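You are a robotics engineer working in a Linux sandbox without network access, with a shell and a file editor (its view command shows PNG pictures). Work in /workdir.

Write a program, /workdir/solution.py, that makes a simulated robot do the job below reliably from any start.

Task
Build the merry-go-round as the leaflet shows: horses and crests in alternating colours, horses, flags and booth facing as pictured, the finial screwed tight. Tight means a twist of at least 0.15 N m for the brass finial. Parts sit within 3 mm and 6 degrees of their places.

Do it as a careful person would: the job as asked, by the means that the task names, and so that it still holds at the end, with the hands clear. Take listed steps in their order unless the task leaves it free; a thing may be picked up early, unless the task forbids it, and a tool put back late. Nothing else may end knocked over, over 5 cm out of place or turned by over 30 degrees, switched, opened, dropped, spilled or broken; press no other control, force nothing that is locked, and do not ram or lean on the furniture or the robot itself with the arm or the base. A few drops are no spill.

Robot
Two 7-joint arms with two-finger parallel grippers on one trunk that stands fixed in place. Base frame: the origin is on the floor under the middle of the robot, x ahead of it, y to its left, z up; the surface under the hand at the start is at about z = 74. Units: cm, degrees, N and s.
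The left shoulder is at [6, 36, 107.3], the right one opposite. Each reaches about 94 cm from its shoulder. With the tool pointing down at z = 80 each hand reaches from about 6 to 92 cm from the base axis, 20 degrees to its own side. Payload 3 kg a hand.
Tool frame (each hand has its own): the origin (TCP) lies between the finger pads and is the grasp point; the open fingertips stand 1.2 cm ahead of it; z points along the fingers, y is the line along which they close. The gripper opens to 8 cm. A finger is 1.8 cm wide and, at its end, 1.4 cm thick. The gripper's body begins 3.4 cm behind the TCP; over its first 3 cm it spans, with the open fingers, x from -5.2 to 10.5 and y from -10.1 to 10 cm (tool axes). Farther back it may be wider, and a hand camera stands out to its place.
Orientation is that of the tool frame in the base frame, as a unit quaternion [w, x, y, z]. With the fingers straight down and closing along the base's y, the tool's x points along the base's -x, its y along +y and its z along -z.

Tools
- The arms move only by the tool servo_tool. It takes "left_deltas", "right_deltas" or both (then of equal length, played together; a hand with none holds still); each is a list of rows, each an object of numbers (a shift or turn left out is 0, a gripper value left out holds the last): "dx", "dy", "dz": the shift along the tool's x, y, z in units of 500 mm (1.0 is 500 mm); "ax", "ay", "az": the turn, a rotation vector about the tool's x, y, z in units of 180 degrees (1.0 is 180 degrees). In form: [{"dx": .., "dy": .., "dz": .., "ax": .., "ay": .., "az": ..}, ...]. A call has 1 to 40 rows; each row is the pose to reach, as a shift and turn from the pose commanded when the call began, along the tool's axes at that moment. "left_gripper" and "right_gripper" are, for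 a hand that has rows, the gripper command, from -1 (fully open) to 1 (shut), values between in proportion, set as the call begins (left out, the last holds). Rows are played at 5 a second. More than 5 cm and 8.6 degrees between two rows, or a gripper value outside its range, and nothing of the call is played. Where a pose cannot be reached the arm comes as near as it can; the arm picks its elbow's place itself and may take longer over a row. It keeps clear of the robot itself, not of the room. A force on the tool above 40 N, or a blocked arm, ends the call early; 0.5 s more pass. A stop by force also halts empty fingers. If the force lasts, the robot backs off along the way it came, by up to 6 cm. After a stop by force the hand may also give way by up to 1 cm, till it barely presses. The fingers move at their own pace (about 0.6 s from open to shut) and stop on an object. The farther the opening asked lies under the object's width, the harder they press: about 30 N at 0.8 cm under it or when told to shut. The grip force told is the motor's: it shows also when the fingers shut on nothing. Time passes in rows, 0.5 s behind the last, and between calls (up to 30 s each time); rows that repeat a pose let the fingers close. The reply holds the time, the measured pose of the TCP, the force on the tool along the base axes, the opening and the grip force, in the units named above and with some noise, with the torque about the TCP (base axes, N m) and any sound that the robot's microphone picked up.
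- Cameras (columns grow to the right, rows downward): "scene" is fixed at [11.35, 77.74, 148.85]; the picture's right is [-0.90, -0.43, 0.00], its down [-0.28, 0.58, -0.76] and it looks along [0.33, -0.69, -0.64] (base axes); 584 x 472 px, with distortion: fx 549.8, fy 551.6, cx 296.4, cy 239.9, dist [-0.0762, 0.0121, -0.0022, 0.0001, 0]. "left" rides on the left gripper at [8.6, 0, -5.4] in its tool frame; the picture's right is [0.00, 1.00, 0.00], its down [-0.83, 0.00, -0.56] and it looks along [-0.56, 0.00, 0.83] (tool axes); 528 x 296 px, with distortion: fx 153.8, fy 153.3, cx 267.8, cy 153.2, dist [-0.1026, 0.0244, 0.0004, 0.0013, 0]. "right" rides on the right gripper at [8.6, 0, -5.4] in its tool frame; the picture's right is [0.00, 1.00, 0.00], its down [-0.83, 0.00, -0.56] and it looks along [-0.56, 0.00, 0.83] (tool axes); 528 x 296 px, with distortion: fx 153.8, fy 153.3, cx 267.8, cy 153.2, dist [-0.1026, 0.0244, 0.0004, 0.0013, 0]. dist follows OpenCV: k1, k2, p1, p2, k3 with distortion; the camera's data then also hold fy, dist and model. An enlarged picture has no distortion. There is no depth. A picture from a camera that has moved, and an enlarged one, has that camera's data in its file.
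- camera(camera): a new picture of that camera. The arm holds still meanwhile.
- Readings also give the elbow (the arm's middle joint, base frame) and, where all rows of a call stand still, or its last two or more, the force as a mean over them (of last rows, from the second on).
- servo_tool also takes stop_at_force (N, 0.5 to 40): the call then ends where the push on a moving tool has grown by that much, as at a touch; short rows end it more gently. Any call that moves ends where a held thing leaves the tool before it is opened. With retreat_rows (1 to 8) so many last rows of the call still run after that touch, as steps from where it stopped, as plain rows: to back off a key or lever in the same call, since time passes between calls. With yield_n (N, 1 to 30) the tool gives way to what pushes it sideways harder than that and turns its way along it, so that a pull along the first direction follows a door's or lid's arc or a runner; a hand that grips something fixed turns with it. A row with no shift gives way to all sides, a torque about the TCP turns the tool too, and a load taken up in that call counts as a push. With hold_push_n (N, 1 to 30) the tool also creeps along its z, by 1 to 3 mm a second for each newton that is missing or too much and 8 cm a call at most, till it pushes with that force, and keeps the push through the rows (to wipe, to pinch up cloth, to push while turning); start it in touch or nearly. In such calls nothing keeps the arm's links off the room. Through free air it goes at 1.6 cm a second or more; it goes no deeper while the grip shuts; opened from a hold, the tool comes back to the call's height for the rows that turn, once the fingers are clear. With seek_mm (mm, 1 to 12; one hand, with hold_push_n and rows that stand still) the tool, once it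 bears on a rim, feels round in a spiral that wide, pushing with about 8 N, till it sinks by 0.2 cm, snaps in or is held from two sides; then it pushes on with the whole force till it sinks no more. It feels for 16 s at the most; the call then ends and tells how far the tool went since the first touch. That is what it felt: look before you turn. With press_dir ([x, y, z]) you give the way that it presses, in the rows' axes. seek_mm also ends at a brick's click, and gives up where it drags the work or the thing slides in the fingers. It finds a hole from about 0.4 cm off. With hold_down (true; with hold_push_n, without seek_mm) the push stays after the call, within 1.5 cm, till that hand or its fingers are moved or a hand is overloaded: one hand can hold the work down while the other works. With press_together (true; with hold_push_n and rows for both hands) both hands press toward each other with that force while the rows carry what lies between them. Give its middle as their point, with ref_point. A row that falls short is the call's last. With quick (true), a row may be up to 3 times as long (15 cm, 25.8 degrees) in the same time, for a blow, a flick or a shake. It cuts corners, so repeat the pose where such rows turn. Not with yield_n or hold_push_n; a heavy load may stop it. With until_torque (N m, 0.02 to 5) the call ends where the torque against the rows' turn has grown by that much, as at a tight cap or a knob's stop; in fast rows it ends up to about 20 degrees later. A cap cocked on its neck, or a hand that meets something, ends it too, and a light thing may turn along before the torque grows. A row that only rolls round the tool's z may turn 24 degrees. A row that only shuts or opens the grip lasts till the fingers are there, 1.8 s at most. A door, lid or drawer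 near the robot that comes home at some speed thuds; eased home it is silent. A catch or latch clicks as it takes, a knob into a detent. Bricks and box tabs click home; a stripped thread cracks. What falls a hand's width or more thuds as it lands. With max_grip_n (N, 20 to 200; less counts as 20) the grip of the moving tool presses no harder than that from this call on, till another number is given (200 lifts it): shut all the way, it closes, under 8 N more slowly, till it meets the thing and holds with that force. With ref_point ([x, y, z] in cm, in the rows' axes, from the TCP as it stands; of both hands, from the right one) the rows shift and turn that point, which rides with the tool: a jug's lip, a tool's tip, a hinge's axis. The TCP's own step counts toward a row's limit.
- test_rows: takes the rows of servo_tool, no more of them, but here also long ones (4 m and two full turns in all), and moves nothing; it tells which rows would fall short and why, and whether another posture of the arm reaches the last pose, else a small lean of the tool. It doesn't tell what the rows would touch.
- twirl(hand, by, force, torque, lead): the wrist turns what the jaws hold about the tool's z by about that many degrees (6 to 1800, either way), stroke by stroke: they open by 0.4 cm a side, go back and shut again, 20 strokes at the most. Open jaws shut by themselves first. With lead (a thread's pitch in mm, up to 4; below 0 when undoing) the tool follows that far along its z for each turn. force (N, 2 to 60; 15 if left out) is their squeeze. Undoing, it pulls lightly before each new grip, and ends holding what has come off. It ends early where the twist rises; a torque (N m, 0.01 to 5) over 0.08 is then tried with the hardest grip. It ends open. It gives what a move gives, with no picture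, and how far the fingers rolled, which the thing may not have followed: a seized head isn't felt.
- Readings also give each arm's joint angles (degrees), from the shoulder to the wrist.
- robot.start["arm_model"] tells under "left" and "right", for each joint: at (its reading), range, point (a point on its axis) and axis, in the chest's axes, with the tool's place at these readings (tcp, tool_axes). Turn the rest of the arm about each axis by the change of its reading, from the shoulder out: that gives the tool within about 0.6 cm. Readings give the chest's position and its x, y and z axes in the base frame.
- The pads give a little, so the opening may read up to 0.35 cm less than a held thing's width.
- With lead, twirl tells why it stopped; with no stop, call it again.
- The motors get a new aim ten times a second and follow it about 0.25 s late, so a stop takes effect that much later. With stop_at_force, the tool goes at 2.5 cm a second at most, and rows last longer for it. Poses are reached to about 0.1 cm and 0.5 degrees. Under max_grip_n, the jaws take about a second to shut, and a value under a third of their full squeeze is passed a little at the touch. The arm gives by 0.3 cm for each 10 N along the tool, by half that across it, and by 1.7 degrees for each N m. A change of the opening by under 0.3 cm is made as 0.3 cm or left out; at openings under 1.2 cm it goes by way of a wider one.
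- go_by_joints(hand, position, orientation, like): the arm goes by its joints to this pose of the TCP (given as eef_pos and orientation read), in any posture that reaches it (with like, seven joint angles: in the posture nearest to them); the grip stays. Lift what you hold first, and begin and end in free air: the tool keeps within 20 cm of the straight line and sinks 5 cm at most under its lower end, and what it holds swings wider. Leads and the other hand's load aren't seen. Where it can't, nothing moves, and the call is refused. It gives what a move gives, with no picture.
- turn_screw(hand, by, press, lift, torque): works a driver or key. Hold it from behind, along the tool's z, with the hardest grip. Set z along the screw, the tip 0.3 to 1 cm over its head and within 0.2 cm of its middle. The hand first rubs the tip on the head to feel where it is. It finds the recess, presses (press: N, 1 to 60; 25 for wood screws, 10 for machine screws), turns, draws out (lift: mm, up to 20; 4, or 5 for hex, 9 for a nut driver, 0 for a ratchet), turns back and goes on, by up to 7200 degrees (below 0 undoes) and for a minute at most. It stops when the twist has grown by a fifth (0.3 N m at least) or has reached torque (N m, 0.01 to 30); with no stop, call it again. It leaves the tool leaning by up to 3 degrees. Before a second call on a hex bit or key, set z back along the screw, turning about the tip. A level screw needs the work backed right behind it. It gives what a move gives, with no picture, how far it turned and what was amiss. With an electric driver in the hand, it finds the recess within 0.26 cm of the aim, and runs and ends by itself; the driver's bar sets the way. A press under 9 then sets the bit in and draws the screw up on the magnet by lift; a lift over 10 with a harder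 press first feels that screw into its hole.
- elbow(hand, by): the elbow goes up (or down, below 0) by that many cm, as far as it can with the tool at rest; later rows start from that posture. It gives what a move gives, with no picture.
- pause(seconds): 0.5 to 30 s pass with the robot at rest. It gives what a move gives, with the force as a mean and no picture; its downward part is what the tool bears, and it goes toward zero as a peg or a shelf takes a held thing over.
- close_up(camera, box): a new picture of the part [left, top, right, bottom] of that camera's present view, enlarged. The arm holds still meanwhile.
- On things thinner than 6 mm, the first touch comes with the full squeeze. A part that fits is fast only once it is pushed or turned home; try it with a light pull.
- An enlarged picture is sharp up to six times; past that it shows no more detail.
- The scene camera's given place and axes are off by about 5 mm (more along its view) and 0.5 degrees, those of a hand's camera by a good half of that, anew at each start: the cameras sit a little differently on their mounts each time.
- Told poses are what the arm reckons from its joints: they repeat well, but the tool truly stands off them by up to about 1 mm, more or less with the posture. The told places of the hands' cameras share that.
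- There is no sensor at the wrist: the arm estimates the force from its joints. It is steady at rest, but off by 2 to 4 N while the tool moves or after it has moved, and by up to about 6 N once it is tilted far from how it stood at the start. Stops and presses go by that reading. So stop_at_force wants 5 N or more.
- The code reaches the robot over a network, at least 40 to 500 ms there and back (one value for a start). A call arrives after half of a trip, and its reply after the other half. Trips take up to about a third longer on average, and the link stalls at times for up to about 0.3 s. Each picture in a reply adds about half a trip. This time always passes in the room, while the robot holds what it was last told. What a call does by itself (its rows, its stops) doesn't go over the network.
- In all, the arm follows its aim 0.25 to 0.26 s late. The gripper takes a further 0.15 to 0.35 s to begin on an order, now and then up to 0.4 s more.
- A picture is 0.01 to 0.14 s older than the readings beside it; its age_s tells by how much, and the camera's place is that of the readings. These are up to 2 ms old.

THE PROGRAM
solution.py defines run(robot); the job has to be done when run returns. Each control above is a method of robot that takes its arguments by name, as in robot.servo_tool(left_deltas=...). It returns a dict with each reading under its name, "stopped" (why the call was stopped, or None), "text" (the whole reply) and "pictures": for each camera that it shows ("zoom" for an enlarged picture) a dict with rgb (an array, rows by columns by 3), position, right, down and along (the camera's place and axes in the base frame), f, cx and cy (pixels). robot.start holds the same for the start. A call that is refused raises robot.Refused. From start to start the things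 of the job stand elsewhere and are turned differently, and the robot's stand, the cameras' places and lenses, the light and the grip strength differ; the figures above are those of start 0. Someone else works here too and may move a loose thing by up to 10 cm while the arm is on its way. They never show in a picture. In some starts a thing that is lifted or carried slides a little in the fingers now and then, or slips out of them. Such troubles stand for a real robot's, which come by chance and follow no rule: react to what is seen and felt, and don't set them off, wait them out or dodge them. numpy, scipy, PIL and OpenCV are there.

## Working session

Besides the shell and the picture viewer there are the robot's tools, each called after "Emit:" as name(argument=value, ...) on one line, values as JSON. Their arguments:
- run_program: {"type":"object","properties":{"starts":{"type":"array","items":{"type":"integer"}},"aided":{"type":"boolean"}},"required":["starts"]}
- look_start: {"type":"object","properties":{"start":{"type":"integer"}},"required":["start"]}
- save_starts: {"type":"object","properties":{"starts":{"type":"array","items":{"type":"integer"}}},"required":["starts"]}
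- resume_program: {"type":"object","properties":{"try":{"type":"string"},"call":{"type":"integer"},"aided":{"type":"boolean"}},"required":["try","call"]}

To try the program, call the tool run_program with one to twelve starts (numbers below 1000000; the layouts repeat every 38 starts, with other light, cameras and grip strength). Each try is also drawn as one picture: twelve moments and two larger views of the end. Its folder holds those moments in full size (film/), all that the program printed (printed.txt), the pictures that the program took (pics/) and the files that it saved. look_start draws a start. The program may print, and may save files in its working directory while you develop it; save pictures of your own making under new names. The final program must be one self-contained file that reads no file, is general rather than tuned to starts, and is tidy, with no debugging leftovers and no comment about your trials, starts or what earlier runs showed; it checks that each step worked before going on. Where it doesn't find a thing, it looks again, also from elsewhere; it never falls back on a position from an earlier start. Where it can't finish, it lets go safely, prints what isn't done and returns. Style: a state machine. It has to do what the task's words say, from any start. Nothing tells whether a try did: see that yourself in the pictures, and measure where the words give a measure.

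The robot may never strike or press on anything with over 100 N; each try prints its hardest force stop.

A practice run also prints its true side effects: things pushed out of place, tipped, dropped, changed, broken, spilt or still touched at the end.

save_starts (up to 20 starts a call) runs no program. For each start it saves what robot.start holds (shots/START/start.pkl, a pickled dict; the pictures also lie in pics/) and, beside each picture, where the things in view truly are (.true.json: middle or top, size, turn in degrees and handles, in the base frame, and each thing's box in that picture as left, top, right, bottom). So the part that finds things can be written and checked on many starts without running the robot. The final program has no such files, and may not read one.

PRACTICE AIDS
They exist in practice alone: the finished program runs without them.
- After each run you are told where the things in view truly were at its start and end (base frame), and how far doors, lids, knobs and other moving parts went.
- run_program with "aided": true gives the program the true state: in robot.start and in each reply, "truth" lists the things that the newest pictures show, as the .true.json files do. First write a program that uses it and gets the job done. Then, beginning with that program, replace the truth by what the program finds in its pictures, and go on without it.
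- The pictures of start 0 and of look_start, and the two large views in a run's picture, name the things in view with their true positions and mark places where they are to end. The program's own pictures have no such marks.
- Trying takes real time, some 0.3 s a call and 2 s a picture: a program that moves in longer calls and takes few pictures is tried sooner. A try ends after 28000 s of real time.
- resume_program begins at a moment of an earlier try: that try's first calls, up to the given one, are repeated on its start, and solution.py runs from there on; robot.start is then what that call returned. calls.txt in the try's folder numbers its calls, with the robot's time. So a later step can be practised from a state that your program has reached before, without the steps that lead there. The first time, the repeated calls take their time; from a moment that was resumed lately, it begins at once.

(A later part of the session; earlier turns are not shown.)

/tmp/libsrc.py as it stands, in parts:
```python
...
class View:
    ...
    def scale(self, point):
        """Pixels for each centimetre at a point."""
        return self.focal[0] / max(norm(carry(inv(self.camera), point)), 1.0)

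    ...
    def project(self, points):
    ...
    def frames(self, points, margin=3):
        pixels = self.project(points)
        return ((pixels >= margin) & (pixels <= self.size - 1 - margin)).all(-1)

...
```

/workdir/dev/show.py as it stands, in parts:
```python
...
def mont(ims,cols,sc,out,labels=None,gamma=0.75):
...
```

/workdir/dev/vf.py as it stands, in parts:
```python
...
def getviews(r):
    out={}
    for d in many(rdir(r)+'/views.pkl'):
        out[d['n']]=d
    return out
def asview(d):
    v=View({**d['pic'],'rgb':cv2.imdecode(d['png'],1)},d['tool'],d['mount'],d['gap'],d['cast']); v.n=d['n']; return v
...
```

Emit:
run_program(starts=[228,229,230,231,232,233,234,235,236,237,238,239])

```text
start 228: the program ran to its end; ended at 1887 s after 957 calls; force stops 0; side effects: none; picture: runs/044_start228/film.png
truly, at the start (base frame, cm): fairground plinth middle [48.8, -7.7, 76.9], turned 79.0 degrees; round platform middle [58.3, 34.3, 75.8], turned 33.0 degrees; carousel horse middle [43.2, 32.4, 78.6], turned -90.0 degrees; carousel horse middle [38.0, 25.4, 78.6], turned -90.0 degrees; carousel horse middle [60.2, 13.4, 78.6], turned -90.0 degrees; carousel horse middle [38.0, 32.4, 78.6], turned -90.0 degrees; carousel horse middle [55.6, 13.4, 78.6], turned -90.0 degrees; carousel horse middle [51.0, 13.4, 78.6], turned -90.0 degrees; centre column middle [40.2, -35.5, 80.3], turned 8.0 degrees; upper deck middle [57.2, -43.5, 75.5], turned 116.0 degrees; painted crest middle [34.0, -26.3, 76.3], turned -87.0 degrees; painted crest middle [38.6, -26.0, 76.3], turned -87.0 degrees; painted crest middle [47.8, -25.5, 76.3], turned -87.0 degrees; painted crest middle [43.2, -25.7, 76.3], turned -87.0 degrees; painted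 crest middle [52.4, -25.2, 76.3], turned -87.0 degrees; painted crest middle [57.0, -25.0, 76.3], turned -87.0 degrees
truly, at the end (base frame, cm): fairground plinth middle [48.7, -8.0, 76.9], turned -89.0 degrees; round platform middle [50.4, -7.9, 77.3], turned 31.0 degrees; carousel horse middle [52.9, -3.2, 80.7], turned 151.0 degrees; carousel horse middle [55.8, -7.7, 80.7], turned 91.0 degrees; carousel horse middle [53.2, -12.5, 80.7], turned 31.0 degrees; carousel horse middle [47.5, -3.4, 80.7], turned -149.0 degrees; carousel horse middle [45.0, -8.1, 80.7], turned -89.0 degrees; carousel horse middle [47.8, -12.7, 80.7], turned -29.0 degrees; centre column middle [50.4, -7.9, 84.0], turned -149.0 degrees; upper deck middle [50.3, -7.9, 85.6], turned 90.0 degrees; painted crest middle [53.8, -13.8, 86.9], turned -150.0 degrees; painted crest middle [57.1, -7.9, 86.9], turned -90.0 degrees; painted crest middle [43.5, -8.0, 86.9], turned 90.0 degrees; painted crest middle [46.9, -2.0, 86.9], turned -150.0 degrees; painted crest middle [53.7, -2.0, 86.9], turned 150.0 degrees; painted crest middle [47.0, -13.9, 86.9], turned 150.0 degrees
The merry-go-round is built and its finial is tight.
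seated 20 attempts 21111114113111112125 pinches 00000000000000000000 calls 957 real 1992 cpu 280 MB 294

start 229: the program ran to its end; ended at 1502 s after 823 calls; force stops 0; side effects: none; picture: runs/044_start229/film.png
truly, at the start (base frame, cm): fairground plinth middle [63.9, -2.1, 76.9], turned -93.0 degrees; round platform middle [72.3, 34.4, 75.8], turned 74.0 degrees; carousel horse middle [58.2, 37.4, 78.6], turned -90.0 degrees; carousel horse middle [53.0, 30.4, 78.6], turned -90.0 degrees; carousel horse middle [75.2, 18.4, 78.6], turned -90.0 degrees; carousel horse middle [53.0, 37.4, 78.6], turned -90.0 degrees; carousel horse middle [70.6, 18.4, 78.6], turned -90.0 degrees; carousel horse middle [66.0, 18.4, 78.6], turned -90.0 degrees; centre column middle [54.9, -28.7, 80.3], turned -87.0 degrees; upper deck middle [73.0, -37.0, 75.5], turned 151.0 degrees; painted crest middle [52.5, -20.2, 76.3], turned -87.0 degrees; painted crest middle [57.1, -20.0, 76.3], turned -87.0 degrees; painted crest middle [66.3, -19.5, 76.3], turned -87.0 degrees; painted crest middle [61.7, -19.7, 76.3], turned -87.0 degrees; painted crest middle [70.8, -19.2, 76.3], turned -87.0 degrees; painted crest middle [75.4, -19.0, 76.3], turned -87.0 degrees
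truly, at the end (base frame, cm): fairground plinth middle [63.9, -2.1, 76.9], turned -93.0 degrees; round platform middle [65.6, -2.1, 77.3], turned 87.0 degrees; carousel horse middle [68.4, 2.4, 80.7], turned 147.0 degrees; carousel horse middle [62.8, -6.7, 80.7], turned -33.0 degrees; carousel horse middle [68.2, -6.9, 80.7], turned 26.0 degrees; carousel horse middle [63.0, 2.6, 80.7], turned -153.0 degrees; carousel horse middle [60.2, -1.9, 80.7], turned -92.0 degrees; carousel horse middle [71.0, -2.3, 80.7], turned 87.0 degrees; centre column middle [65.6, -2.2, 84.0], turned -93.0 degrees; upper deck middle [65.6, -2.2, 85.6], turned 147.0 degrees; painted crest middle [69.3, 3.6, 86.9], turned -33.0 degrees; painted crest middle [72.4, -2.5, 86.9], turned 87.0 degrees; painted crest middle [68.7, -8.2, 86.9], turned -153.0 degrees; painted crest middle [62.5, 3.9, 86.9], turned -153.0 degrees; painted crest middle [58.8, -1.9, 86.9], turned -93.0 degrees; painted crest middle [61.9, -7.9, 86.9], turned 147.0 degrees
The merry-go-round is built and its finial is tight.
seated 20 attempts 11111112111112213111 pinches 00000000001000100000 calls 823 real 1716 cpu 224 MB 306

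start 230: the program ran to its end; ended at 2090 s after 924 calls; force stops 0; side effects: none; picture: runs/044_start230/film.png
truly, at the start (base frame, cm): fairground plinth middle [70.9, 4.0, 76.9], turned -117.0 degrees; round platform middle [84.6, 50.6, 75.8], turned 133.0 degrees; carousel horse middle [68.2, 47.4, 78.6], turned -90.0 degrees; carousel horse middle [63.0, 40.4, 78.6], turned -90.0 degrees; carousel horse middle [85.2, 28.4, 78.6], turned -90.0 degrees; carousel horse middle [63.0, 47.4, 78.6], turned -90.0 degrees; carousel horse middle [80.6, 28.4, 78.6], turned -90.0 degrees; carousel horse middle [76.0, 28.4, 78.6], turned -90.0 degrees; centre column middle [60.7, -22.8, 80.3], turned 46.0 degrees; upper deck middle [77.7, -30.3, 75.5], turned -91.0 degrees; painted crest middle [61.1, -15.0, 76.3], turned -91.0 degrees; painted crest middle [65.7, -15.1, 76.3], turned -91.0 degrees; painted crest middle [74.9, -15.3, 76.3], turned -91.0 degrees; painted crest middle [70.3, -15.2, 76.3], turned -91.0 degrees; painted crest middle [79.5, -15.4, 76.3], turned -91.0 degrees; painted crest middle [84.1, -15.5, 76.3], turned -91.0 degrees
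truly, at the end (base frame, cm): fairground plinth middle [69.0, 1.9, 76.9], turned -91.0 degrees; round platform middle [70.7, 1.9, 77.3], turned 149.0 degrees; carousel horse middle [73.4, -2.7, 80.7], turned 29.0 degrees; carousel horse middle [68.0, -2.7, 80.7], turned -31.0 degrees; carousel horse middle [73.4, 6.6, 80.7], turned 150.0 degrees; carousel horse middle [76.1, 1.9, 80.7], turned 89.0 degrees; carousel horse middle [65.3, 1.9, 80.7], turned -91.0 degrees; carousel horse middle [68.0, 6.6, 80.7], turned -151.0 degrees; centre column middle [70.6, 1.9, 84.0], turned 30.0 degrees; upper deck middle [70.6, 1.9, 85.6], turned -90.0 degrees; painted crest middle [74.0, 7.8, 86.9], turned -30.0 degrees; painted crest middle [67.3, -3.8, 86.9], turned -30.0 degrees; painted crest middle [74.0, -3.9, 86.9], turned -150.0 degrees; painted crest middle [77.4, 1.9, 86.9], turned -90.0 degrees; painted crest middle [63.8, 1.9, 86.9], turned -90.0 degrees; painted crest middle [67.2, 7.8, 86.9], turned -150.0 degrees
The merry-go-round is built and its finial is tight.
seated 20 attempts 21111111143126213222 pinches 00000000010000000000 calls 924 real 2015 cpu 284 MB 302

start 231: the program ran to its end; ended at 1449 s after 954 calls; force stops 0; side effects: none; picture: runs/044_start231/film.png
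truly, at the start (base frame, cm): fairground plinth middle [55.0, 1.7, 76.9], turned -90.0 degrees; round platform middle [65.2, 46.7, 75.8], turned -141.0 degrees; carousel horse middle [48.9, 42.8, 78.6], turned -91.0 degrees; carousel horse middle [43.6, 35.9, 78.6], turned -91.0 degrees; carousel horse middle [65.6, 23.5, 78.6], turned -91.0 degrees; carousel horse middle [43.7, 42.9, 78.6], turned -91.0 degrees; carousel horse middle [61.0, 23.5, 78.6], turned -91.0 degrees; carousel horse middle [56.4, 23.6, 78.6], turned -91.0 degrees; centre column middle [42.0, -23.8, 80.3], turned -121.0 degrees; upper deck middle [64.7, -33.1, 75.5], turned 36.0 degrees; painted crest middle [40.7, -16.3, 76.3], turned -87.0 degrees; painted crest middle [45.3, -16.1, 76.3], turned -87.0 degrees; painted crest middle [54.5, -15.6, 76.3], turned -87.0 degrees; painted crest middle [49.9, -15.8, 76.3], turned -87.0 degrees; painted crest middle [59.1, -15.3, 76.3], turned -87.0 degrees; painted crest middle [63.7, -15.1, 76.3], turned -87.0 degrees
truly, at the end (base frame, cm): fairground plinth middle [55.1, 1.7, 76.9], turned -90.0 degrees; round platform middle [56.8, 1.7, 77.3], turned 150.0 degrees; carousel horse middle [59.4, 6.4, 80.7], turned 150.0 degrees; carousel horse middle [54.2, -3.0, 80.7], turned -30.0 degrees; carousel horse middle [59.6, -2.9, 80.7], turned 30.0 degrees; carousel horse middle [54.1, 6.4, 80.7], turned -150.0 degrees; carousel horse middle [51.4, 1.6, 80.7], turned -90.0 degrees; carousel horse middle [62.2, 1.8, 80.7], turned 90.0 degrees; centre column middle [56.8, 1.7, 84.0], turned -150.0 degrees; upper deck middle [56.8, 1.7, 85.6], turned 30.0 degrees; painted crest middle [60.2, 7.6, 86.9], turned 150.0 degrees; painted crest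 middle [63.6, 1.8, 86.9], turned -90.0 degrees; painted crest middle [50.0, 1.7, 86.9], turned -90.0 degrees; painted crest middle [53.4, 7.6, 86.9], turned -150.0 degrees; painted crest middle [60.2, -4.1, 86.9], turned -150.0 degrees; painted crest middle [53.4, -4.1, 86.9], turned 150.0 degrees
The merry-go-round is built and its finial is tight.
seated 20 attempts 11111112111221113121 pinches 00000000000000000000 calls 954 real 1825 cpu 241 MB 303

start 232: the program ran to its end; ended at 2609 s after 1011 calls; force stops 0; side effects: none; picture: runs/044_start232/film.png
truly, at the start (base frame, cm): fairground plinth middle [65.0, -9.4, 76.9], turned -97.0 degrees; round platform middle [73.5, 29.9, 75.8], turned -52.0 degrees; carousel horse middle [58.2, 32.4, 78.6], turned -90.0 degrees; carousel horse middle [53.0, 25.4, 78.6], turned -90.0 degrees; carousel horse middle [75.2, 13.5, 78.6], turned -90.0 degrees; carousel horse middle [53.0, 32.4, 78.6], turned -90.0 degrees; carousel horse middle [70.6, 13.5, 78.6], turned -90.0 degrees; carousel horse middle [66.0, 13.5, 78.6], turned -90.0 degrees; centre column middle [49.4, -39.8, 80.3], turned -69.0 degrees; upper deck middle [68.0, -46.3, 75.5], turned -90.0 degrees; painted crest middle [51.1, -31.3, 76.3], turned -90.0 degrees; painted crest middle [55.7, -31.3, 76.3], turned -90.0 degrees; painted crest middle [64.9, -31.3, 76.3], turned -90.0 degrees; painted crest middle [60.3, -31.3, 76.3], turned -90.0 degrees; painted crest middle [69.5, -31.3, 76.3], turned -90.0 degrees; painted crest middle [74.1, -31.3, 76.3], turned -90.0 degrees
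truly, at the end (base frame, cm): fairground plinth middle [57.0, -9.4, 76.9], turned -90.0 degrees; round platform middle [58.7, -9.4, 77.3], turned -30.0 degrees; carousel horse middle [53.4, -9.6, 80.7], turned -89.0 degrees; carousel horse middle [64.1, -9.4, 80.7], turned 90.0 degrees; carousel horse middle [61.4, -4.7, 80.7], turned 151.0 degrees; carousel horse middle [56.0, -4.8, 80.7], turned -150.0 degrees; carousel horse middle [64.4, -12.4, 79.0], turned 31.0 degrees; carousel horse middle [56.2, -14.2, 80.7], turned -30.0 degrees; centre column middle [60.7, 19.0, 76.5], turned 25.0 degrees; upper deck middle [68.1, -46.3, 75.5], turned -90.0 degrees; painted crest middle [51.2, -31.3, 76.3], turned -90.0 degrees; painted crest middle [55.8, -31.3, 76.3], turned -90.0 degrees; painted crest middle [65.0, -31.3, 76.3], turned -90.0 degrees; painted crest middle [60.4, -31.3, 76.3], turned -90.0 degrees; painted crest middle [69.6, -31.3, 76.3], turned -90.0 degrees; painted crest middle [74.2, -31.3, 76.3], turned -90.0 degrees
Not done: white horse, column, upper deck, teal crest, blue crest, blue crest, teal crest, blue crest, teal crest, canopy, finial, booth, flag, flag
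seated 6 attempts 215c1112000000000000 pinches 00100000000000000000 calls 1011 real 3862 cpu 1994 MB 298

start 233: the program ran to its end; ended at 1603 s after 905 calls; force stops 0; side effects: none; picture: runs/044_start233/film.png
truly, at the start (base frame, cm): fairground plinth middle [52.9, 1.7, 76.9], turned 95.0 degrees; round platform middle [66.3, 41.4, 75.8], turned -147.0 degrees; carousel horse middle [47.9, 45.6, 78.6], turned -90.0 degrees; carousel horse middle [42.7, 38.6, 78.6], turned -90.0 degrees; carousel horse middle [65.0, 26.7, 78.6], turned -90.0 degrees; carousel horse middle [42.7, 45.6, 78.6], turned -90.0 degrees; carousel horse middle [60.4, 26.6, 78.6], turned -90.0 degrees; carousel horse middle [55.8, 26.6, 78.6], turned -90.0 degrees; centre column middle [44.5, -24.9, 80.3], turned -74.0 degrees; upper deck middle [62.9, -39.0, 75.5], turned 105.0 degrees; painted crest middle [42.5, -18.2, 76.3], turned -90.0 degrees; painted crest middle [47.1, -18.2, 76.3], turned -90.0 degrees; painted crest middle [56.3, -18.2, 76.3], turned -90.0 degrees; painted crest middle [51.7, -18.2, 76.3], turned -90.0 degrees; painted crest middle [60.9, -18.2, 76.3], turned -90.0 degrees; painted crest middle [65.5, -18.2, 76.3], turned -90.0 degrees
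truly, at the end (base frame, cm): fairground plinth middle [53.0, 1.6, 76.9], turned -91.0 degrees; round platform middle [54.7, 1.6, 77.3], turned -151.0 degrees; carousel horse middle [57.4, 6.3, 80.7], turned 148.0 degrees; carousel horse middle [51.9, -3.1, 80.7], turned -31.0 degrees; carousel horse middle [57.4, -3.1, 80.7], turned 29.0 degrees; carousel horse middle [52.0, 6.3, 80.7], turned -151.0 degrees; carousel horse middle [49.3, 1.6, 80.7], turned -91.0 degrees; carousel horse middle [60.1, 1.5, 80.7], turned 89.0 degrees; centre column middle [54.7, 1.6, 84.0], turned -91.0 degrees; upper deck middle [54.7, 1.6, 85.6], turned 90.0 degrees; painted crest middle [58.1, 7.5, 86.9], turned 150.0 degrees; painted crest middle [61.5, 1.6, 86.9], turned -90.0 degrees; painted crest middle [58.1, -4.3, 86.9], turned -150.0 degrees; painted crest middle [51.3, 7.5, 86.9], turned -150.0 degrees; painted crest middle [47.9, 1.6, 86.9], turned 90.0 degrees; painted crest middle [51.3, -4.3, 86.9], turned 150.0 degrees
The merry-go-round is built and its finial is tight.
seated 20 attempts 21121111111112112411 pinches 00000000000000000000 calls 905 real 1994 cpu 339 MB 305

start 234: the program ran to its end; ended at 1588 s after 854 calls; force stops 0; side effects: none; picture: runs/044_start234/film.png
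truly, at the start (base frame, cm): fairground plinth middle [58.3, -1.0, 76.9], turned -164.0 degrees; round platform middle [69.3, 45.3, 75.8], turned -62.0 degrees; carousel horse middle [52.3, 44.3, 78.6], turned -93.0 degrees; carousel horse middle [46.8, 37.5, 78.6], turned -93.0 degrees; carousel horse middle [68.3, 24.4, 78.6], turned -93.0 degrees; carousel horse middle [47.1, 44.5, 78.6], turned -93.0 degrees; carousel horse middle [63.7, 24.6, 78.6], turned -93.0 degrees; carousel horse middle [59.1, 24.9, 78.6], turned -93.0 degrees; centre column middle [45.0, -31.9, 80.3], turned 115.0 degrees; upper deck middle [70.8, -39.7, 75.5], turned -96.0 degrees; painted crest middle [47.1, -22.3, 76.3], turned -91.0 degrees; painted crest middle [51.7, -22.4, 76.3], turned -91.0 degrees; painted crest middle [60.9, -22.6, 76.3], turned -91.0 degrees; painted crest middle [56.3, -22.5, 76.3], turned -91.0 degrees; painted crest middle [65.5, -22.6, 76.3], turned -91.0 degrees; painted crest middle [70.1, -22.7, 76.3], turned -91.0 degrees
truly, at the end (base frame, cm): fairground plinth middle [58.3, -1.0, 76.9], turned -90.0 degrees; round platform middle [60.0, -1.0, 77.3], turned -89.0 degrees; carousel horse middle [62.6, 3.7, 80.7], turned 151.0 degrees; carousel horse middle [57.5, -5.8, 80.7], turned -29.0 degrees; carousel horse middle [62.9, -5.6, 80.7], turned 31.0 degrees; carousel horse middle [57.1, 3.5, 80.7], turned -149.0 degrees; carousel horse middle [54.6, -1.2, 80.7], turned -89.0 degrees; carousel horse middle [65.4, -0.9, 80.7], turned 91.0 degrees; centre column middle [60.0, -1.1, 84.0], turned 90.0 degrees; upper deck middle [60.0, -1.1, 85.6], turned -90.0 degrees; painted crest middle [53.2, -1.0, 86.9], turned 90.0 degrees; painted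 crest middle [66.8, -1.1, 86.9], turned -90.0 degrees; painted crest middle [63.3, 4.8, 86.9], turned 150.0 degrees; painted crest middle [56.6, 4.8, 86.9], turned -150.0 degrees; painted crest middle [63.4, -7.0, 86.9], turned -150.0 degrees; painted crest middle [56.5, -6.9, 86.9], turned -30.0 degrees
The merry-go-round is built and its finial is tight.
seated 20 attempts 31111111112111313111 pinches 00000110000000000000 calls 854 real 1690 cpu 202 MB 305

start 235: the program ran to its end; ended at 1351 s after 787 calls; force stops 0; side effects: none; picture: runs/044_start235/film.png
truly, at the start (base frame, cm): fairground plinth middle [59.2, 1.6, 76.9], turned -77.0 degrees; round platform middle [71.9, 43.0, 75.8], turned 87.0 degrees; carousel horse middle [53.7, 43.4, 78.6], turned -93.0 degrees; carousel horse middle [48.1, 36.7, 78.6], turned -93.0 degrees; carousel horse middle [69.5, 23.4, 78.6], turned -93.0 degrees; carousel horse middle [48.5, 43.7, 78.6], turned -93.0 degrees; carousel horse middle [64.9, 23.7, 78.6], turned -93.0 degrees; carousel horse middle [60.4, 24.0, 78.6], turned -93.0 degrees; centre column middle [54.2, -22.9, 80.3], turned 179.0 degrees; upper deck middle [70.1, -32.8, 75.5], turned 147.0 degrees; painted crest middle [44.2, -15.6, 76.3], turned -88.0 degrees; painted crest middle [48.8, -15.4, 76.3], turned -88.0 degrees; painted crest middle [58.0, -15.0, 76.3], turned -88.0 degrees; painted crest middle [53.4, -15.2, 76.3], turned -88.0 degrees; painted crest middle [62.6, -14.9, 76.3], turned -88.0 degrees; painted crest middle [67.2, -14.7, 76.3], turned -88.0 degrees
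truly, at the end (base frame, cm): fairground plinth middle [59.2, 1.6, 76.9], turned -78.0 degrees; round platform middle [60.8, 2.0, 77.3], turned 103.0 degrees; carousel horse middle [62.3, 7.2, 80.7], turned 163.0 degrees; carousel horse middle [59.4, -3.2, 80.7], turned -17.0 degrees; carousel horse middle [64.6, -1.9, 80.7], turned 43.0 degrees; carousel horse middle [57.1, 5.8, 80.7], turned -137.0 degrees; carousel horse middle [55.6, 0.7, 80.7], turned -77.0 degrees; carousel horse middle [66.1, 3.3, 80.7], turned 103.0 degrees; centre column middle [60.9, 2.0, 84.0], turned 163.0 degrees; upper deck middle [60.9, 2.0, 85.6], turned 162.0 degrees; painted crest middle [62.9, 8.5, 86.9], turned 162.0 degrees; painted crest middle [67.5, 3.5, 86.9], turned -78.0 degrees; painted crest middle [54.2, 0.6, 86.9], turned -78.0 degrees; painted crest middle [58.8, -4.4, 86.9], turned -18.0 degrees; painted crest middle [65.4, -3.0, 86.9], turned -138.0 degrees; painted crest middle [56.3, 7.0, 86.9], turned -138.0 degrees
The merry-go-round is built and its finial is tight.
seated 20 attempts 11111121111121212111 pinches 00000000010000000000 calls 787 real 1517 cpu 179 MB 306

start 236: the program ran to its end; ended at 1644 s after 826 calls; force stops 0; side effects: none; picture: runs/044_start236/film.png
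truly, at the start (base frame, cm): fairground plinth middle [68.1, -11.0, 76.9], turned -164.0 degrees; round platform middle [77.6, 31.9, 75.8], turned 113.0 degrees; carousel horse middle [61.7, 35.0, 78.6], turned -93.0 degrees; carousel horse middle [56.1, 28.3, 78.6], turned -93.0 degrees; carousel horse middle [77.6, 15.0, 78.6], turned -93.0 degrees; carousel horse middle [56.5, 35.3, 78.6], turned -93.0 degrees; carousel horse middle [73.0, 15.3, 78.6], turned -93.0 degrees; carousel horse middle [68.4, 15.5, 78.6], turned -93.0 degrees; centre column middle [57.9, -36.9, 80.3], turned 8.0 degrees; upper deck middle [77.0, -44.0, 75.5], turned -174.0 degrees; painted crest middle [57.5, -30.0, 76.3], turned -88.0 degrees; painted crest middle [62.1, -29.8, 76.3], turned -88.0 degrees; painted crest middle [71.3, -29.4, 76.3], turned -88.0 degrees; painted crest middle [66.7, -29.6, 76.3], turned -88.0 degrees; painted crest middle [75.9, -29.3, 76.3], turned -88.0 degrees; painted crest middle [80.5, -29.1, 76.3], turned -88.0 degrees
truly, at the end (base frame, cm): fairground plinth middle [63.2, -3.0, 76.9], turned -91.0 degrees; round platform middle [64.9, -3.0, 77.3], turned 90.0 degrees; carousel horse middle [67.6, 1.7, 80.7], turned 150.0 degrees; carousel horse middle [62.2, -7.7, 80.7], turned -30.0 degrees; carousel horse middle [67.7, -7.7, 80.7], turned 29.0 degrees; carousel horse middle [62.2, 1.6, 80.7], turned -150.0 degrees; carousel horse middle [59.5, -3.1, 80.7], turned -90.0 degrees; carousel horse middle [70.3, -3.0, 80.7], turned 89.0 degrees; centre column middle [64.9, -3.0, 84.0], turned 29.0 degrees; upper deck middle [64.9, -3.0, 85.6], turned -151.0 degrees; painted crest middle [68.4, 2.8, 86.9], turned 149.0 degrees; painted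 crest middle [71.7, -3.1, 86.9], turned -90.0 degrees; painted crest middle [68.3, -8.9, 86.9], turned -151.0 degrees; painted crest middle [61.5, 2.9, 86.9], turned -151.0 degrees; painted crest middle [58.1, -2.9, 86.9], turned 89.0 degrees; painted crest middle [61.4, -8.9, 86.9], turned -31.0 degrees
The merry-go-round is built and its finial is tight.
seated 20 attempts 31111111131111111511 pinches 00000000000000000000 calls 826 real 1726 cpu 221 MB 305

start 237: the program ran to its end; ended at 1820 s after 845 calls; force stops 0; side effects: none; picture: runs/044_start237/film.png
truly, at the start (base frame, cm): fairground plinth middle [59.0, 4.9, 76.9], turned -126.0 degrees; round platform middle [68.6, 44.0, 75.8], turned -152.0 degrees; carousel horse middle [51.6, 46.5, 78.6], turned -92.0 degrees; carousel horse middle [46.1, 39.7, 78.6], turned -92.0 degrees; carousel horse middle [67.8, 26.9, 78.6], turned -92.0 degrees; carousel horse middle [46.4, 46.7, 78.6], turned -92.0 degrees; carousel horse middle [63.2, 27.0, 78.6], turned -92.0 degrees; carousel horse middle [58.6, 27.2, 78.6], turned -92.0 degrees; centre column middle [53.1, -24.4, 80.3], turned -61.0 degrees; upper deck middle [70.9, -32.2, 75.5], turned -165.0 degrees; painted crest middle [46.6, -16.9, 76.3], turned -85.0 degrees; painted crest middle [51.2, -16.5, 76.3], turned -85.0 degrees; painted crest middle [60.3, -15.8, 76.3], turned -85.0 degrees; painted crest middle [55.8, -16.1, 76.3], turned -85.0 degrees; painted crest middle [64.9, -15.4, 76.3], turned -85.0 degrees; painted crest middle [69.5, -15.1, 76.3], turned -85.0 degrees
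truly, at the end (base frame, cm): fairground plinth middle [59.0, 4.8, 76.9], turned -90.0 degrees; round platform middle [60.8, 4.8, 77.3], turned -149.0 degrees; carousel horse middle [63.4, 9.5, 80.7], turned 150.0 degrees; carousel horse middle [58.2, 0.1, 80.7], turned -30.0 degrees; carousel horse middle [63.6, 0.2, 80.7], turned 30.0 degrees; carousel horse middle [58.0, 9.4, 80.7], turned -150.0 degrees; carousel horse middle [55.4, 4.7, 80.7], turned -90.0 degrees; carousel horse middle [66.2, 5.0, 80.7], turned 90.0 degrees; centre column middle [60.7, 4.8, 84.0], turned -31.0 degrees; upper deck middle [60.8, 4.8, 85.6], turned -153.0 degrees; painted crest middle [64.4, 10.6, 86.9], turned 148.0 degrees; painted crest middle [67.6, 4.6, 86.9], turned -92.0 degrees; painted crest middle [63.9, -1.2, 86.9], turned 27.0 degrees; painted crest middle [57.6, 10.9, 86.9], turned -153.0 degrees; painted crest middle [54.0, 5.1, 86.9], turned 88.0 degrees; painted crest middle [57.1, -0.9, 86.9], turned -33.0 degrees
The merry-go-round is built and its finial is tight.
seated 20 attempts 21111112111311111111 pinches 00000000020001200000 calls 845 real 1818 cpu 199 MB 306

start 238: the program ran to its end; ended at 1760 s after 858 calls; force stops 0; side effects: none; picture: runs/044_start238/film.png
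truly, at the start (base frame, cm): fairground plinth middle [71.9, -4.9, 76.9], turned -104.0 degrees; round platform middle [78.0, 41.8, 75.8], turned -141.0 degrees; carousel horse middle [63.2, 37.4, 78.6], turned -90.0 degrees; carousel horse middle [58.0, 30.4, 78.6], turned -90.0 degrees; carousel horse middle [80.2, 18.4, 78.6], turned -90.0 degrees; carousel horse middle [58.0, 37.4, 78.6], turned -90.0 degrees; carousel horse middle [75.6, 18.4, 78.6], turned -90.0 degrees; carousel horse middle [71.0, 18.4, 78.6], turned -90.0 degrees; centre column middle [60.2, -31.5, 80.3], turned -176.0 degrees; upper deck middle [76.1, -40.5, 75.5], turned -55.0 degrees; painted crest middle [56.4, -24.5, 76.3], turned -87.0 degrees; painted crest middle [61.0, -24.3, 76.3], turned -87.0 degrees; painted crest middle [70.2, -23.9, 76.3], turned -87.0 degrees; painted crest middle [65.6, -24.1, 76.3], turned -87.0 degrees; painted crest middle [74.8, -23.7, 76.3], turned -87.0 degrees; painted crest middle [79.4, -23.5, 76.3], turned -87.0 degrees
truly, at the end (base frame, cm): fairground plinth middle [61.9, -2.8, 76.9], turned -91.0 degrees; round platform middle [63.7, -2.9, 77.3], turned 150.0 degrees; carousel horse middle [58.3, -2.9, 80.7], turned -89.0 degrees; carousel horse middle [61.1, -7.6, 80.7], turned -30.0 degrees; carousel horse middle [66.3, 1.8, 80.7], turned 150.0 degrees; carousel horse middle [60.9, 1.8, 80.7], turned -150.0 degrees; carousel horse middle [66.4, -7.5, 80.7], turned 30.0 degrees; carousel horse middle [69.1, -2.8, 80.7], turned 90.0 degrees; centre column middle [63.6, -2.9, 84.0], turned -150.0 degrees; upper deck middle [63.6, -2.9, 85.6], turned -30.0 degrees; painted crest middle [67.0, 3.0, 86.9], turned 150.0 degrees; painted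 crest middle [70.4, -2.8, 86.9], turned -90.0 degrees; painted crest middle [67.1, -8.7, 86.9], turned -150.0 degrees; painted crest middle [60.2, 3.0, 86.9], turned -150.0 degrees; painted crest middle [56.8, -2.9, 86.9], turned -90.0 degrees; painted crest middle [60.3, -8.7, 86.9], turned 150.0 degrees
The merry-go-round is built and its finial is tight.
seated 20 attempts 21111111111112312211 pinches 00000000010001000000 calls 858 real 1892 cpu 224 MB 304

start 239: the program ran to its end; ended at 1483 s after 804 calls; force stops 0; side effects: none; picture: runs/044_start239/film.png
truly, at the start (base frame, cm): fairground plinth middle [68.0, -1.7, 76.9], turned -86.0 degrees; round platform middle [71.7, 35.8, 75.8], turned 6.0 degrees; carousel horse middle [58.9, 38.1, 78.6], turned -92.0 degrees; carousel horse middle [53.4, 31.2, 78.6], turned -92.0 degrees; carousel horse middle [75.2, 18.5, 78.6], turned -92.0 degrees; carousel horse middle [53.7, 38.2, 78.6], turned -92.0 degrees; carousel horse middle [70.6, 18.7, 78.6], turned -92.0 degrees; carousel horse middle [66.0, 18.8, 78.6], turned -92.0 degrees; centre column middle [57.8, -34.7, 80.3], turned -63.0 degrees; upper deck middle [73.0, -39.7, 75.5], turned -4.0 degrees; painted crest middle [52.6, -26.0, 76.3], turned -87.0 degrees; painted crest middle [57.2, -25.7, 76.3], turned -87.0 degrees; painted crest middle [66.4, -25.2, 76.3], turned -87.0 degrees; painted crest middle [61.8, -25.5, 76.3], turned -87.0 degrees; painted crest middle [71.0, -25.0, 76.3], turned -87.0 degrees; painted crest middle [75.6, -24.7, 76.3], turned -87.0 degrees
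truly, at the end (base frame, cm): fairground plinth middle [62.1, -1.7, 76.9], turned -90.0 degrees; round platform middle [63.8, -1.7, 77.3], turned 31.0 degrees; carousel horse middle [66.3, 3.1, 80.7], turned 150.0 degrees; carousel horse middle [61.2, -6.4, 80.7], turned -30.0 degrees; carousel horse middle [66.7, -6.3, 80.7], turned 31.0 degrees; carousel horse middle [60.9, 2.9, 80.7], turned -149.0 degrees; carousel horse middle [58.4, -1.8, 80.7], turned -89.0 degrees; carousel horse middle [69.2, -1.5, 80.7], turned 91.0 degrees; centre column middle [63.8, -1.7, 84.0], turned -30.0 degrees; upper deck middle [63.8, -1.7, 85.6], turned -30.0 degrees; painted crest middle [67.2, 4.1, 86.9], turned 150.0 degrees; painted crest middle [60.4, 4.2, 86.9], turned -150.0 degrees; painted crest middle [67.2, -7.6, 86.9], turned -150.0 degrees; painted crest middle [70.6, -1.7, 86.9], turned -90.0 degrees; painted crest middle [57.0, -1.6, 86.9], turned -90.0 degrees; painted crest middle [60.3, -7.5, 86.9], turned 150.0 degrees
The merry-go-round is built and its finial is tight.
seated 20 attempts 21111211111111113311 pinches 00000000000000000000 calls 804 real 1557 cpu 189 MB 305
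```

```bash
cd /workdir; python dev/sl.py 044_start232 | cut -c1-170 | head -70
```

```text
== 044_start232
 FIND_PLINTH m0.84 m0.81 (canopy [53.41 9.89 76.17] yaw 21 tilt 6) (finial [ 56.05 -41.38 75.99] yaw 171 tilt 90)
#58 plinth r REST y-7>0:
#80 platform l y-7>15: <CAR no route>
#107 white horse l y0>-0:
#126 brown horse l y1>60:
#145 white horse l y-1>121:
#165 brown horse l y0>-180:
#186 white horse l y-1>-120:
#206 brown horse l y2>-60: INSPECT
#246 column r y15>0: [APP column v249 e0.90 p0.93 d[-0.12 -0.04 0.06 0.32 0.02 4.49]]
  DROP column [ 57.32 -14.29  91.76] over 12.159159435589856 RECOVER SEARCH [SEA column v276 e0.41 p0.16 BAD d[ 0. -0.98 -0.07 0.17 -0.34 30.02]] {column 1/1} (column [ 6
#282 brown horse l REST y-120>-0: [APP horse v288 e0.37 p0.85 BAD d[ 0.38 -0.26 0.01 2.46 2.48 2.5 ]] P(2r) [CHE horse v307 e0.86 p0.96 d[ 0.16 0. -0.03 -0.42 -7.49 0.52]
#352 brown horse l REST y-119>-0: [ALI holder v368 e0.60 p0.00]
#373 column r REST y25>145: <ALI #388 STOP stopped in ro> <ALI #390 STOP stopped in ro> <INS #391 STOP stopped in ro> <ALI #396 STOP stopped in ro> <ALI #398 STOP stopped
#416 column r REST y-155>-35: <ALI #434 STOP stopped in ro> <ALI #436 STOP stopped in ro> <INS #437 STOP stopped in ro> <ALI #442 STOP stopped in ro> <ALI #444 STOP stopp
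#463 column l REST y25>-65:
#485 brown horse r y-180>60: <INS #504 STOP stopped in ro>
#507 white horse r REST y57>90 l59>0: [APP horse v510 e0.51 p0.00] SEARCH <cant> <cant> <cant> <cant> <cant> <cant> <cant> <cant> <cant> <SEA no route> {horse 0/1} {horse
```

View /workdir/runs/044_start232/film.png

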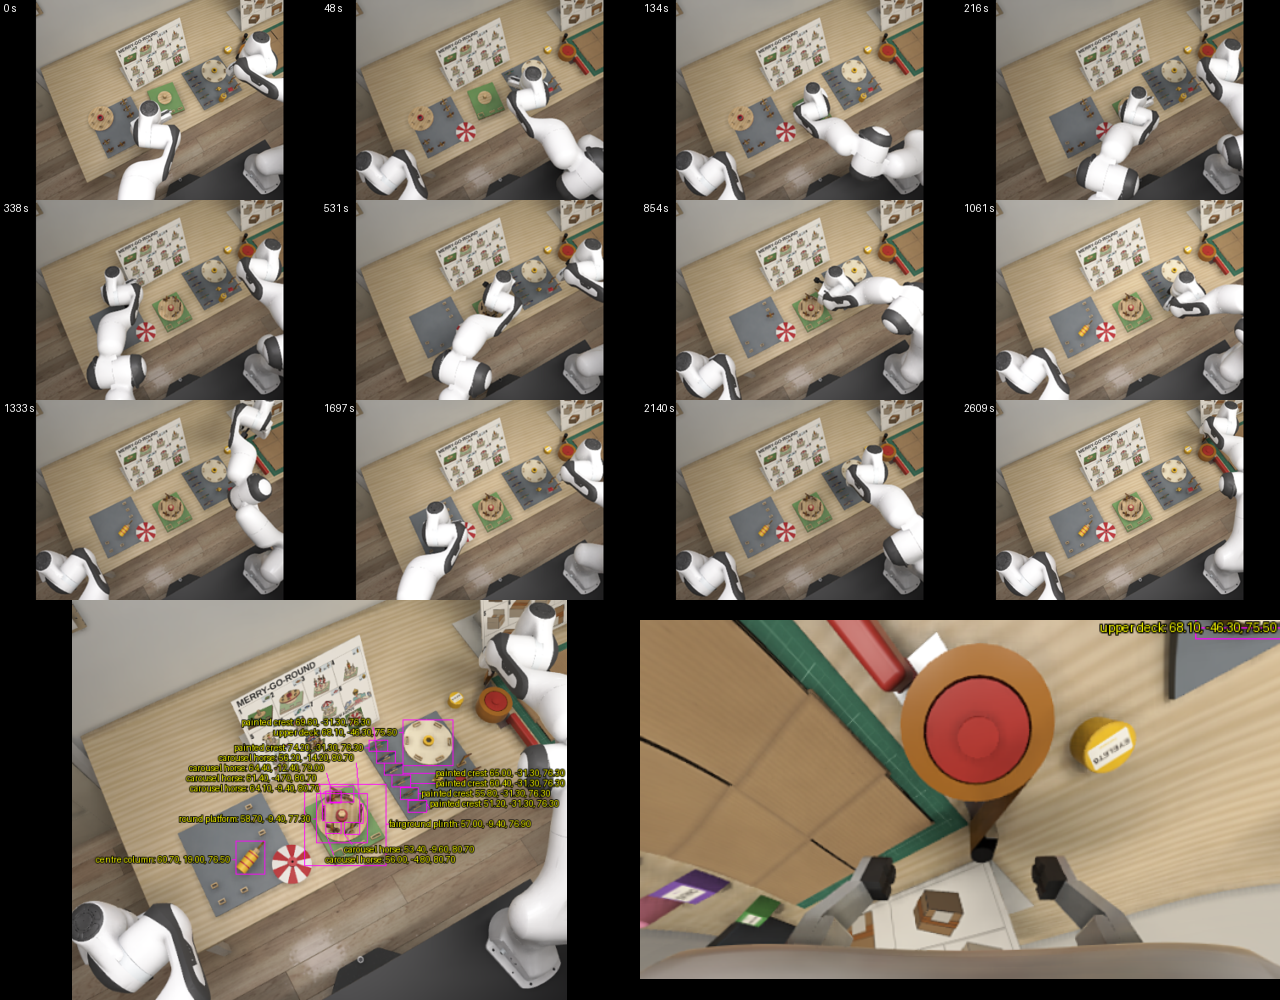

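```bash
cd /workdir; grep -n "APPROACH call\|^SEARCH\|gather\|horse v\[5[01]" runs/044_start232/log.txt | sed -n '/call 37[0-9]/,$p' | cut -c1-170 | head -40; sed -n '/APPROACH call 373/,/APPROACH call 416/p' runs/044_start232/log.txt | grep -v "^  #.*rows.*gf [0-9.]* J \[[^]]*\] *$" | cut -c1-150 | head -30; cat dev/mv.py | head -30
```

```text
462:APPROACH call 373 real 1028 column right REST at [ 64.1  -20.47  75.57] yaws 25 145 leans 0 0 cost 5.11 None
515:APPROACH call 416 real 1106 column right REST at [ 64.17 -20.39  75.54] yaws -155 -35 leans 0 0 cost 5.57 [ -7.27 -14.6  -11.06 142.48  -3.53  51.91 -15.77]
572:APPROACH call 463 real 1198 column left REST at [ 64.21 -20.42  75.61] yaws 25 -65 leans 0 0 cost 6.39 None
600:APPROACH call 485 real 1240 brown horse right seat at [65.99 13.62 78.62] yaws -180 60 leans 0 0 cost 2.74 None
616:    fit brown horse v[500] s0.08 e 0.84 p 0.95 n  233 d [-0.02 -0.    0.03  0.16 -0.13 -0.15] lean 0.7  0.1s
620:    fit brown horse v[502] s0.08 e 0.85 p 0.96 n  247 d [-0.01 -0.    0.02  0.12 -0.01  0.04] lean 0.6  0.1s
632:    fit brown horse v[507] s0.15 e 0.91 p 0.97 n  305 d [-0.   -0.03 -0.   -0.24 -0.15  0.23] lean 0.2  0.2s
634:APPROACH call 507 real 1276 white horse right REST at [ 50.4  -31.06  77.56] yaws 57 90 leans 59 0 cost 8.02 None
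636:    fit white horse v[510] s0.60 e 0.51 p 0.00 n  166 d [-0.01  0.01 -0.    0.33  0.77  0.16] lean 58.9  0.2s
639:SEARCH call 516 real 1351
654:  gather white horse 0/1 18s
655:  gather white horse 0/1 24s
661:  gather white horse 0/1 14s
662:  gather white horse 0/1 39s
667:  gather white horse 0/1 20s
668:  gather white horse 1/1 45s
677:  gather white horse 1/1 15s
692:  gather white horse 1/1 42s
703:  gather white horse 0/1 16s
704:  gather white horse 0/1 39s
709:  gather white horse 0/1 10s
710:  gather white horse 0/1 32s
712:SEARCH call 643 real 2170
719:  gather white horse 0/1 19s
720:  gather white horse 1/1 40s
729:  gather white horse 0/1 19s
730:  gather white horse 1/1 55s
740:  gather white horse 0/1 16s
741:  gather white horse 0/1 40s
747:  gather white horse 0/1 16s
748:  gather white horse 0/1 39s
755:  gather white horse 0/1 10s
756:  gather white horse 0/1 34s
762:  gather white horse 1/1 14s
767:  gather white horse 1/1 38s
773:SEARCH call 775 real 2826
778:  gather white horse 0/1 18s
779:  gather white horse 0/1 46s
784:  gather white horse 1/1 20s
789:  gather white horse 1/1 50s
APPROACH call 373 real 1028 column right REST at [ 64.1  -20.47  75.57] yaws 25 145 leans 0 0 cost 5.11 None
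    fit column      v[378] s0.60 e 0.91 p 0.97 n  342 d [-0.    0.06  0.01 -0.08  0.09 -0.01]   0.3s
GRASP call 378 real 1035
    fit column      v[380] s0.20 e 0.89 p 0.57 n  398 d [-0.05 -0.03  0.   -0.06  0.12 -0.21]   0.2s
LIFT call 381 real 1039
    fit column      v[384] s0.08 e 0.89 p 0.51 n  401 d [-0.02 -0.   -0.01  0.    0.38  0.8 ]   0.2s
CARRY call 384 real 1044
ALIGN call 386 real 1050
    fit column      v[387] s0.08 e 0.85 p 0.70 n  302 d [ 0.01  0.   -0.02  0.01  0.65  0.88]   0.2s
  #388 servo_tool r rows 6 t 797 pos [ 63.35 -40.69  77.93] F [0.5 0.9 1.8] Tz 0.18 gap 3.3 gf 42.7 J [ 116  -62 -118  114  -72   56 -109] STOP stoppe
    fit column      v[389] s0.08 e 0.89 p 0.71 n  348 d [ 0.04  0.   -0.04  0.    0.63  0.97]   0.1s
  #390 servo_tool r rows 4 t 798 pos [ 63.35 -40.7   77.93] F [ 0.1 -1.4  3.1] Tz 0.20 gap 3.3 gf 43.1 J [ 116  -62 -118  114  -72   56 -109] STOP sto
INSERT call 390 real 1057
  #391 servo_tool r rows 9 t 800 pos [ 63.36 -40.69  77.93] F [ 0.7 -0.7  2.9] Tz 0.18 gap 3.3 gf 42.8 J [ 116  -62 -118  114  -72   56 -109] STOP sto
CARRY call 392 real 1062
ALIGN call 394 real 1063
    fit column      v[395] s0.08 e 0.84 p 0.72 n  293 d [ 0.02 -0.   -0.03 -0.    0.57  0.81]   0.2s
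  #396 servo_tool r rows 6 t 806 pos [ 63.3  -40.72  77.95] F [ 0.8 -1.   0.9] Tz 0.17 gap 3.3 gf 43.3 J [ 116  -63 -118  114  -71   56 -110] STOP sto
    fit column      v[397] s0.08 e 0.88 p 0.69 n  348 d [ 0.04  0.   -0.03  0.01  0.65  0.85]   0.2s
  #398 servo_tool r rows 4 t 807 pos [ 63.29 -40.72  77.95] F [-1.2  0.2  1.9] Tz 0.20 gap 3.3 gf 43.5 J [ 116  -63 -118  114  -71   56 -110] STOP sto
INSERT call 398 real 1070
  #399 servo_tool r rows 9 t 809 pos [ 63.31 -40.72  77.96] F [-0.5  0.   1.4] Tz 0.14 gap 3.3 gf 43.2 J [ 116  -63 -118  114  -71   56 -110] STOP sto
CARRY call 400 real 1075
ALIGN call 402 real 1076
    fit column      v[403] s0.08 e 0.86 p 0.72 n  299 d [ 0.02 -0.   -0.03  0.    0.62  0.83]   0.1s
  #404 servo_tool r rows 6 t 814 pos [ 63.36 -40.73  77.94] F [-1.9  0.3  2.2] Tz 0.09 gap 3.3 gf 43.6 J [ 116  -63 -118  114  -71   56 -110] STOP sto
    fit column      v[405] s0.08 e 0.88 p 0.71 n  351 d [ 0.04  0.01 -0.03  0.01  0.65  0.83]   0.1s
  #406 servo_tool r rows 4 t 816 pos [ 63.36 -40.73  77.94] F [-2.5 -1.5  0.7] Tz 0.04 gap 3.3 gf 42.8 J [ 116  -63 -118  114  -71   56 -110] STOP sto
INSERT call 406 real 1083
  #407 servo_tool r rows 9 t 818 pos [ 63.37 -40.73  77.94] F [-1.  -0.4 -0.7] Tz 0.11 gap 3.3 gf 42.8 J [ 116  -63 -118  114  -72   56 -110] STOP sto
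"""python mv.py RUN:n[r] ... -> pics/a.png ; crops to the last fitted thing with 'c'"""
from vf import *
ims=[]; cache={}
for a in sys.argv[1:]:
    r,n=a.split(':'); r=r if '_' in r else glob.glob('/workdir/runs/*_start'+r)[-1].split('/')[-1]
    if r not in cache: cache={r:(getviews(r),list(many(rdir(r)+'/fits.pkl')))}
    V,F=cache[r]; k=int(n.rstrip('rb')); k=min(V,key=lambda q:abs(q-k)); v=asview(V[k]); fs=[f for f in F if k in f['views']]; items=[]
    if fs and not n.endswith('r'): items=[(KINDS[q].shape,p) for q,p,_ in fs[-1]['world'] if q not in('mat','leaflet')]
    cover=np.concatenate([carry(p,s.triangles) for s,p in items]+[carry(v.tool,hand_triangles(v.gap))])
    ims.append(overlay(v,items,1.2 if len(sys.argv)>5 else 1.6,cover)[::-1,::-1])
mont(ims,3 if len(ims)>4 else min(len(ims),2),1,'/workdir/pics/a.png',sys.argv[1:])
```

```bash
cd /workdir; sed -n '/^SEARCH call 516/,/^SEARCH call 775/p' runs/044_start232/log.txt | grep -v "^  #\|CANT" | cut -c1-140 | head -50; grep -n "INSPECT\|^SEARCH\|lose\|gather" runs/044_start232/log.txt | sed -n 10,32p | cut -c1-100
```

```text
SEARCH call 516 real 1351
  NO ROUTE right [ 31.   -25.6   97.45] yaw -16 tilt 14
  gather white horse 0/1 18s
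  gather white horse 0/1 24s
  gather white horse 0/1 14s
  gather white horse 0/1 39s
  gather white horse 0/1 20s
  gather white horse 1/1 45s
       white horse [ 58.86 -27.76  81.25] yaw -179 tilt 13 
    fit white horse v[577, 580] s0.60 e 0.18 p 0.40 n  555 BAD d [-0.88 -0.97 -0.1   0.15 -0.98  9.78] lean 11.8  0.4s
  gather white horse 1/1 15s
       brown horse [ 74.75 -75.81  78.01] yaw 19 tilt 0 
  NO ROUTE right [ 73.67 -76.88  87.39] yaw 45 tilt 0
  NO ROUTE right [ 73.38 -75.16  87.39] yaw -25 tilt 0
  NO ROUTE right [ 74.74 -77.33  87.39] yaw 90 tilt 0
  NO ROUTE right [ 74.24 -74.38  87.39] yaw -70 tilt 0
  NO ROUTE right [ 71.27 -79.25  92.36] yaw 45 tilt 0
  NO ROUTE right [ 70.33 -73.72  92.36] yaw -25 tilt 0
  NO ROUTE right [ 74.72 -80.7   92.36] yaw 90 tilt 0
  NO ROUTE right [ 73.11 -71.21  92.36] yaw -70 tilt 0
  NO ROUTE right [ 68.87 -81.62  97.32] yaw 45 tilt 0
  NO ROUTE right [ 74.7  -84.08  97.32] yaw 90 tilt 0
    fit brown horse v[599, 602] s0.60 e 0.23 p 0.60 n  591 BAD d [  -2.9     0.22    0.     -0.71   -1.84 -167.84] lean 1.5  0.4s
  gather white horse 1/1 42s
       brown horse [ 70.38 -69.09  80.31] yaw 175 tilt 74 
    fit brown horse v[605, 608] s0.60 e 0.24 p 0.54 n  666 BAD d [   1.76   -0.67   -0.23  -11.22 -169.11   47.75] lean 74.3  0.6s
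  gather white horse 0/1 16s
  gather white horse 0/1 39s
  gather white horse 0/1 10s
  gather white horse 0/1 32s
PLAN call 643 real 2170
SEARCH call 643 real 2170
  gather white horse 0/1 19s
  gather white horse 1/1 40s
       white horse [ 56.91 -23.6   88.56] yaw -5 tilt 86 
    fit white horse v[665, 668] s0.60 e 0.19 p 0.27 n  852 BAD d [ 1.05  0.78 -0.01 -0.03  0.11  5.64] lean 86.3  0.5s
  gather white horse 0/1 19s
  gather white horse 1/1 55s
       brown horse [62.88 -9.94 81.16] yaw 104 tilt 111 
    fit brown horse v[687, 690] s0.60 e 0.28 p 0.64 n  825 BAD d [ 0.68  0.4  -0.13 -1.67  0.29 -1.58] lean 111.5  0.7s
  gather white horse 0/1 16s
  gather white horse 0/1 40s
  gather white horse 0/1 16s
  gather white horse 0/1 39s
  gather white horse 0/1 10s
  gather white horse 0/1 34s
  gather white horse 1/1 14s
       brown horse [ 73.88 -76.89  77.96] yaw -171 tilt 0 
    fit brown horse v[766, 769] s0.60 e 0.26 p 0.49 n  630 BAD d [-0.02  1.83  0.03  0.47 -0.15  0.27] lean 0.5  0.6s
  gather white horse 1/1 38s
52:  gather flag 2/2 2s
55:  gather booth 1/1 1s
57:  gather finial 1/1 5s
325:INSPECT call 225 real 462
363:SEARCH call 260 real 539
369:  gather column 1/1 4s
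374:  gather column 0/0 0s
404:INSPECT call 307 real 732
417:SEARCH call 327 real 770
425:  gather white horse 0/1 21s
426:  gather white horse 1/1 54s
639:SEARCH call 516 real 1351
654:  gather white horse 0/1 18s
655:  gather white horse 0/1 24s
661:  gather white horse 0/1 14s
662:  gather white horse 0/1 39s
667:  gather white horse 0/1 20s
668:  gather white horse 1/1 45s
677:  gather white horse 1/1 15s
692:  gather white horse 1/1 42s
703:  gather white horse 0/1 16s
704:  gather white horse 0/1 39s
709:  gather white horse 0/1 10s
```

```bash
cd /workdir; sed -n 404,432p runs/044_start232/log.txt | grep -v "^  #\|CANT" | cut -c1-150; cd dev; python - <<'E'
from vf import *
V=getviews('044_start232'); p=np.array([64.4,-12.4,79.0]); ims=[]; names=[]
for n in sorted(V):
    if 307<n<350 or 530<n<575:
        v=asview(V[n])
        if v.frames(p,20) and v.scale(p)>14:
            c=v.project(p[None])[0].astype(int); r=int(6*v.scale(p)); im=cv2.getRectSubPix(v.rgb,(2*r,2*r),tuple(map(float,c))); ims.append(cv2.resize(im,(300,300))[::-1,::-1].copy()); names.append(str(n))
print(names); mont(ims[:10],5,1,'/workdir/pics/a.png',names[:10])
E
```

```text
INSPECT call 307 real 732
    fit plinth      v[310, 313, 316, 321, 324, 327] s0.20 e 0.58 p 0.63 n 9944 d [-0.   -0.   -0.06 -0.22  0.07  0.06]   3.0s
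    fit platform    v[310, 313, 316, 321, 324, 327] s0.05 e 0.58 p 0.58 n 7262 d [ 0.   -0.01 -0.02 -0.2  -0.2  -0.02]   1.5s
    fit white horse v[310, 313, 316, 321, 324, 327] s0.15 e 0.63 p 0.37 n  889 d [ 0.05 -0.07 -0.02 -0.92 -0.29 -1.01] lean 0.7  1.1s
    fit brown horse v[310, 313, 316, 321, 324, 327] s0.15 e 0.64 p 0.67 n  911 d [-0.01  0.03  0.    0.55  0.43  0.78] lean 0.6  1.0s
    fit white horse v[310, 313, 316, 321, 324, 327] s0.15 e 0.32 p 0.07 n  744 BAD d [ 0.13  0.13  0.05 -3.25 -0.65 -2.18] lean 3.7  1.1s
SEARCH call 327 real 770
    fit white horse v[333, 334, 337, 338, 341, 342, 345, 346] s0.60 e 0.47 p 0.06 n  512 BAD d [ 0.76  0.37 -0.01 -0.03  0.02  0.59] lean 3.7  1.6s
  gather white horse 0/1 21s
  gather white horse 1/1 54s
       white horse [ 51.26 -30.8   79.62] yaw -89 tilt 4 
    fit white horse v[349, 352] s0.60 e 0.24 p 0.55 n  611 BAD d [ 0.17 -0.67  0.03  0.74  1.11 -6.53] lean 3.8  0.6s
PLAN call 352 real 977
APPROACH call 352 real 982 brown horse left REST at [ 56.19 -14.18  80.71] yaws -119 -0 leans 1 0 cost 2.00 None
['310', '321']
```

```bash
cd /workdir/dev; python mv.py 044_start232:310r 044_start232:321r 044_start232:333r 044_start232:337r 044_start232:341r 044_start232:345r
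```

```text
(no output)
```

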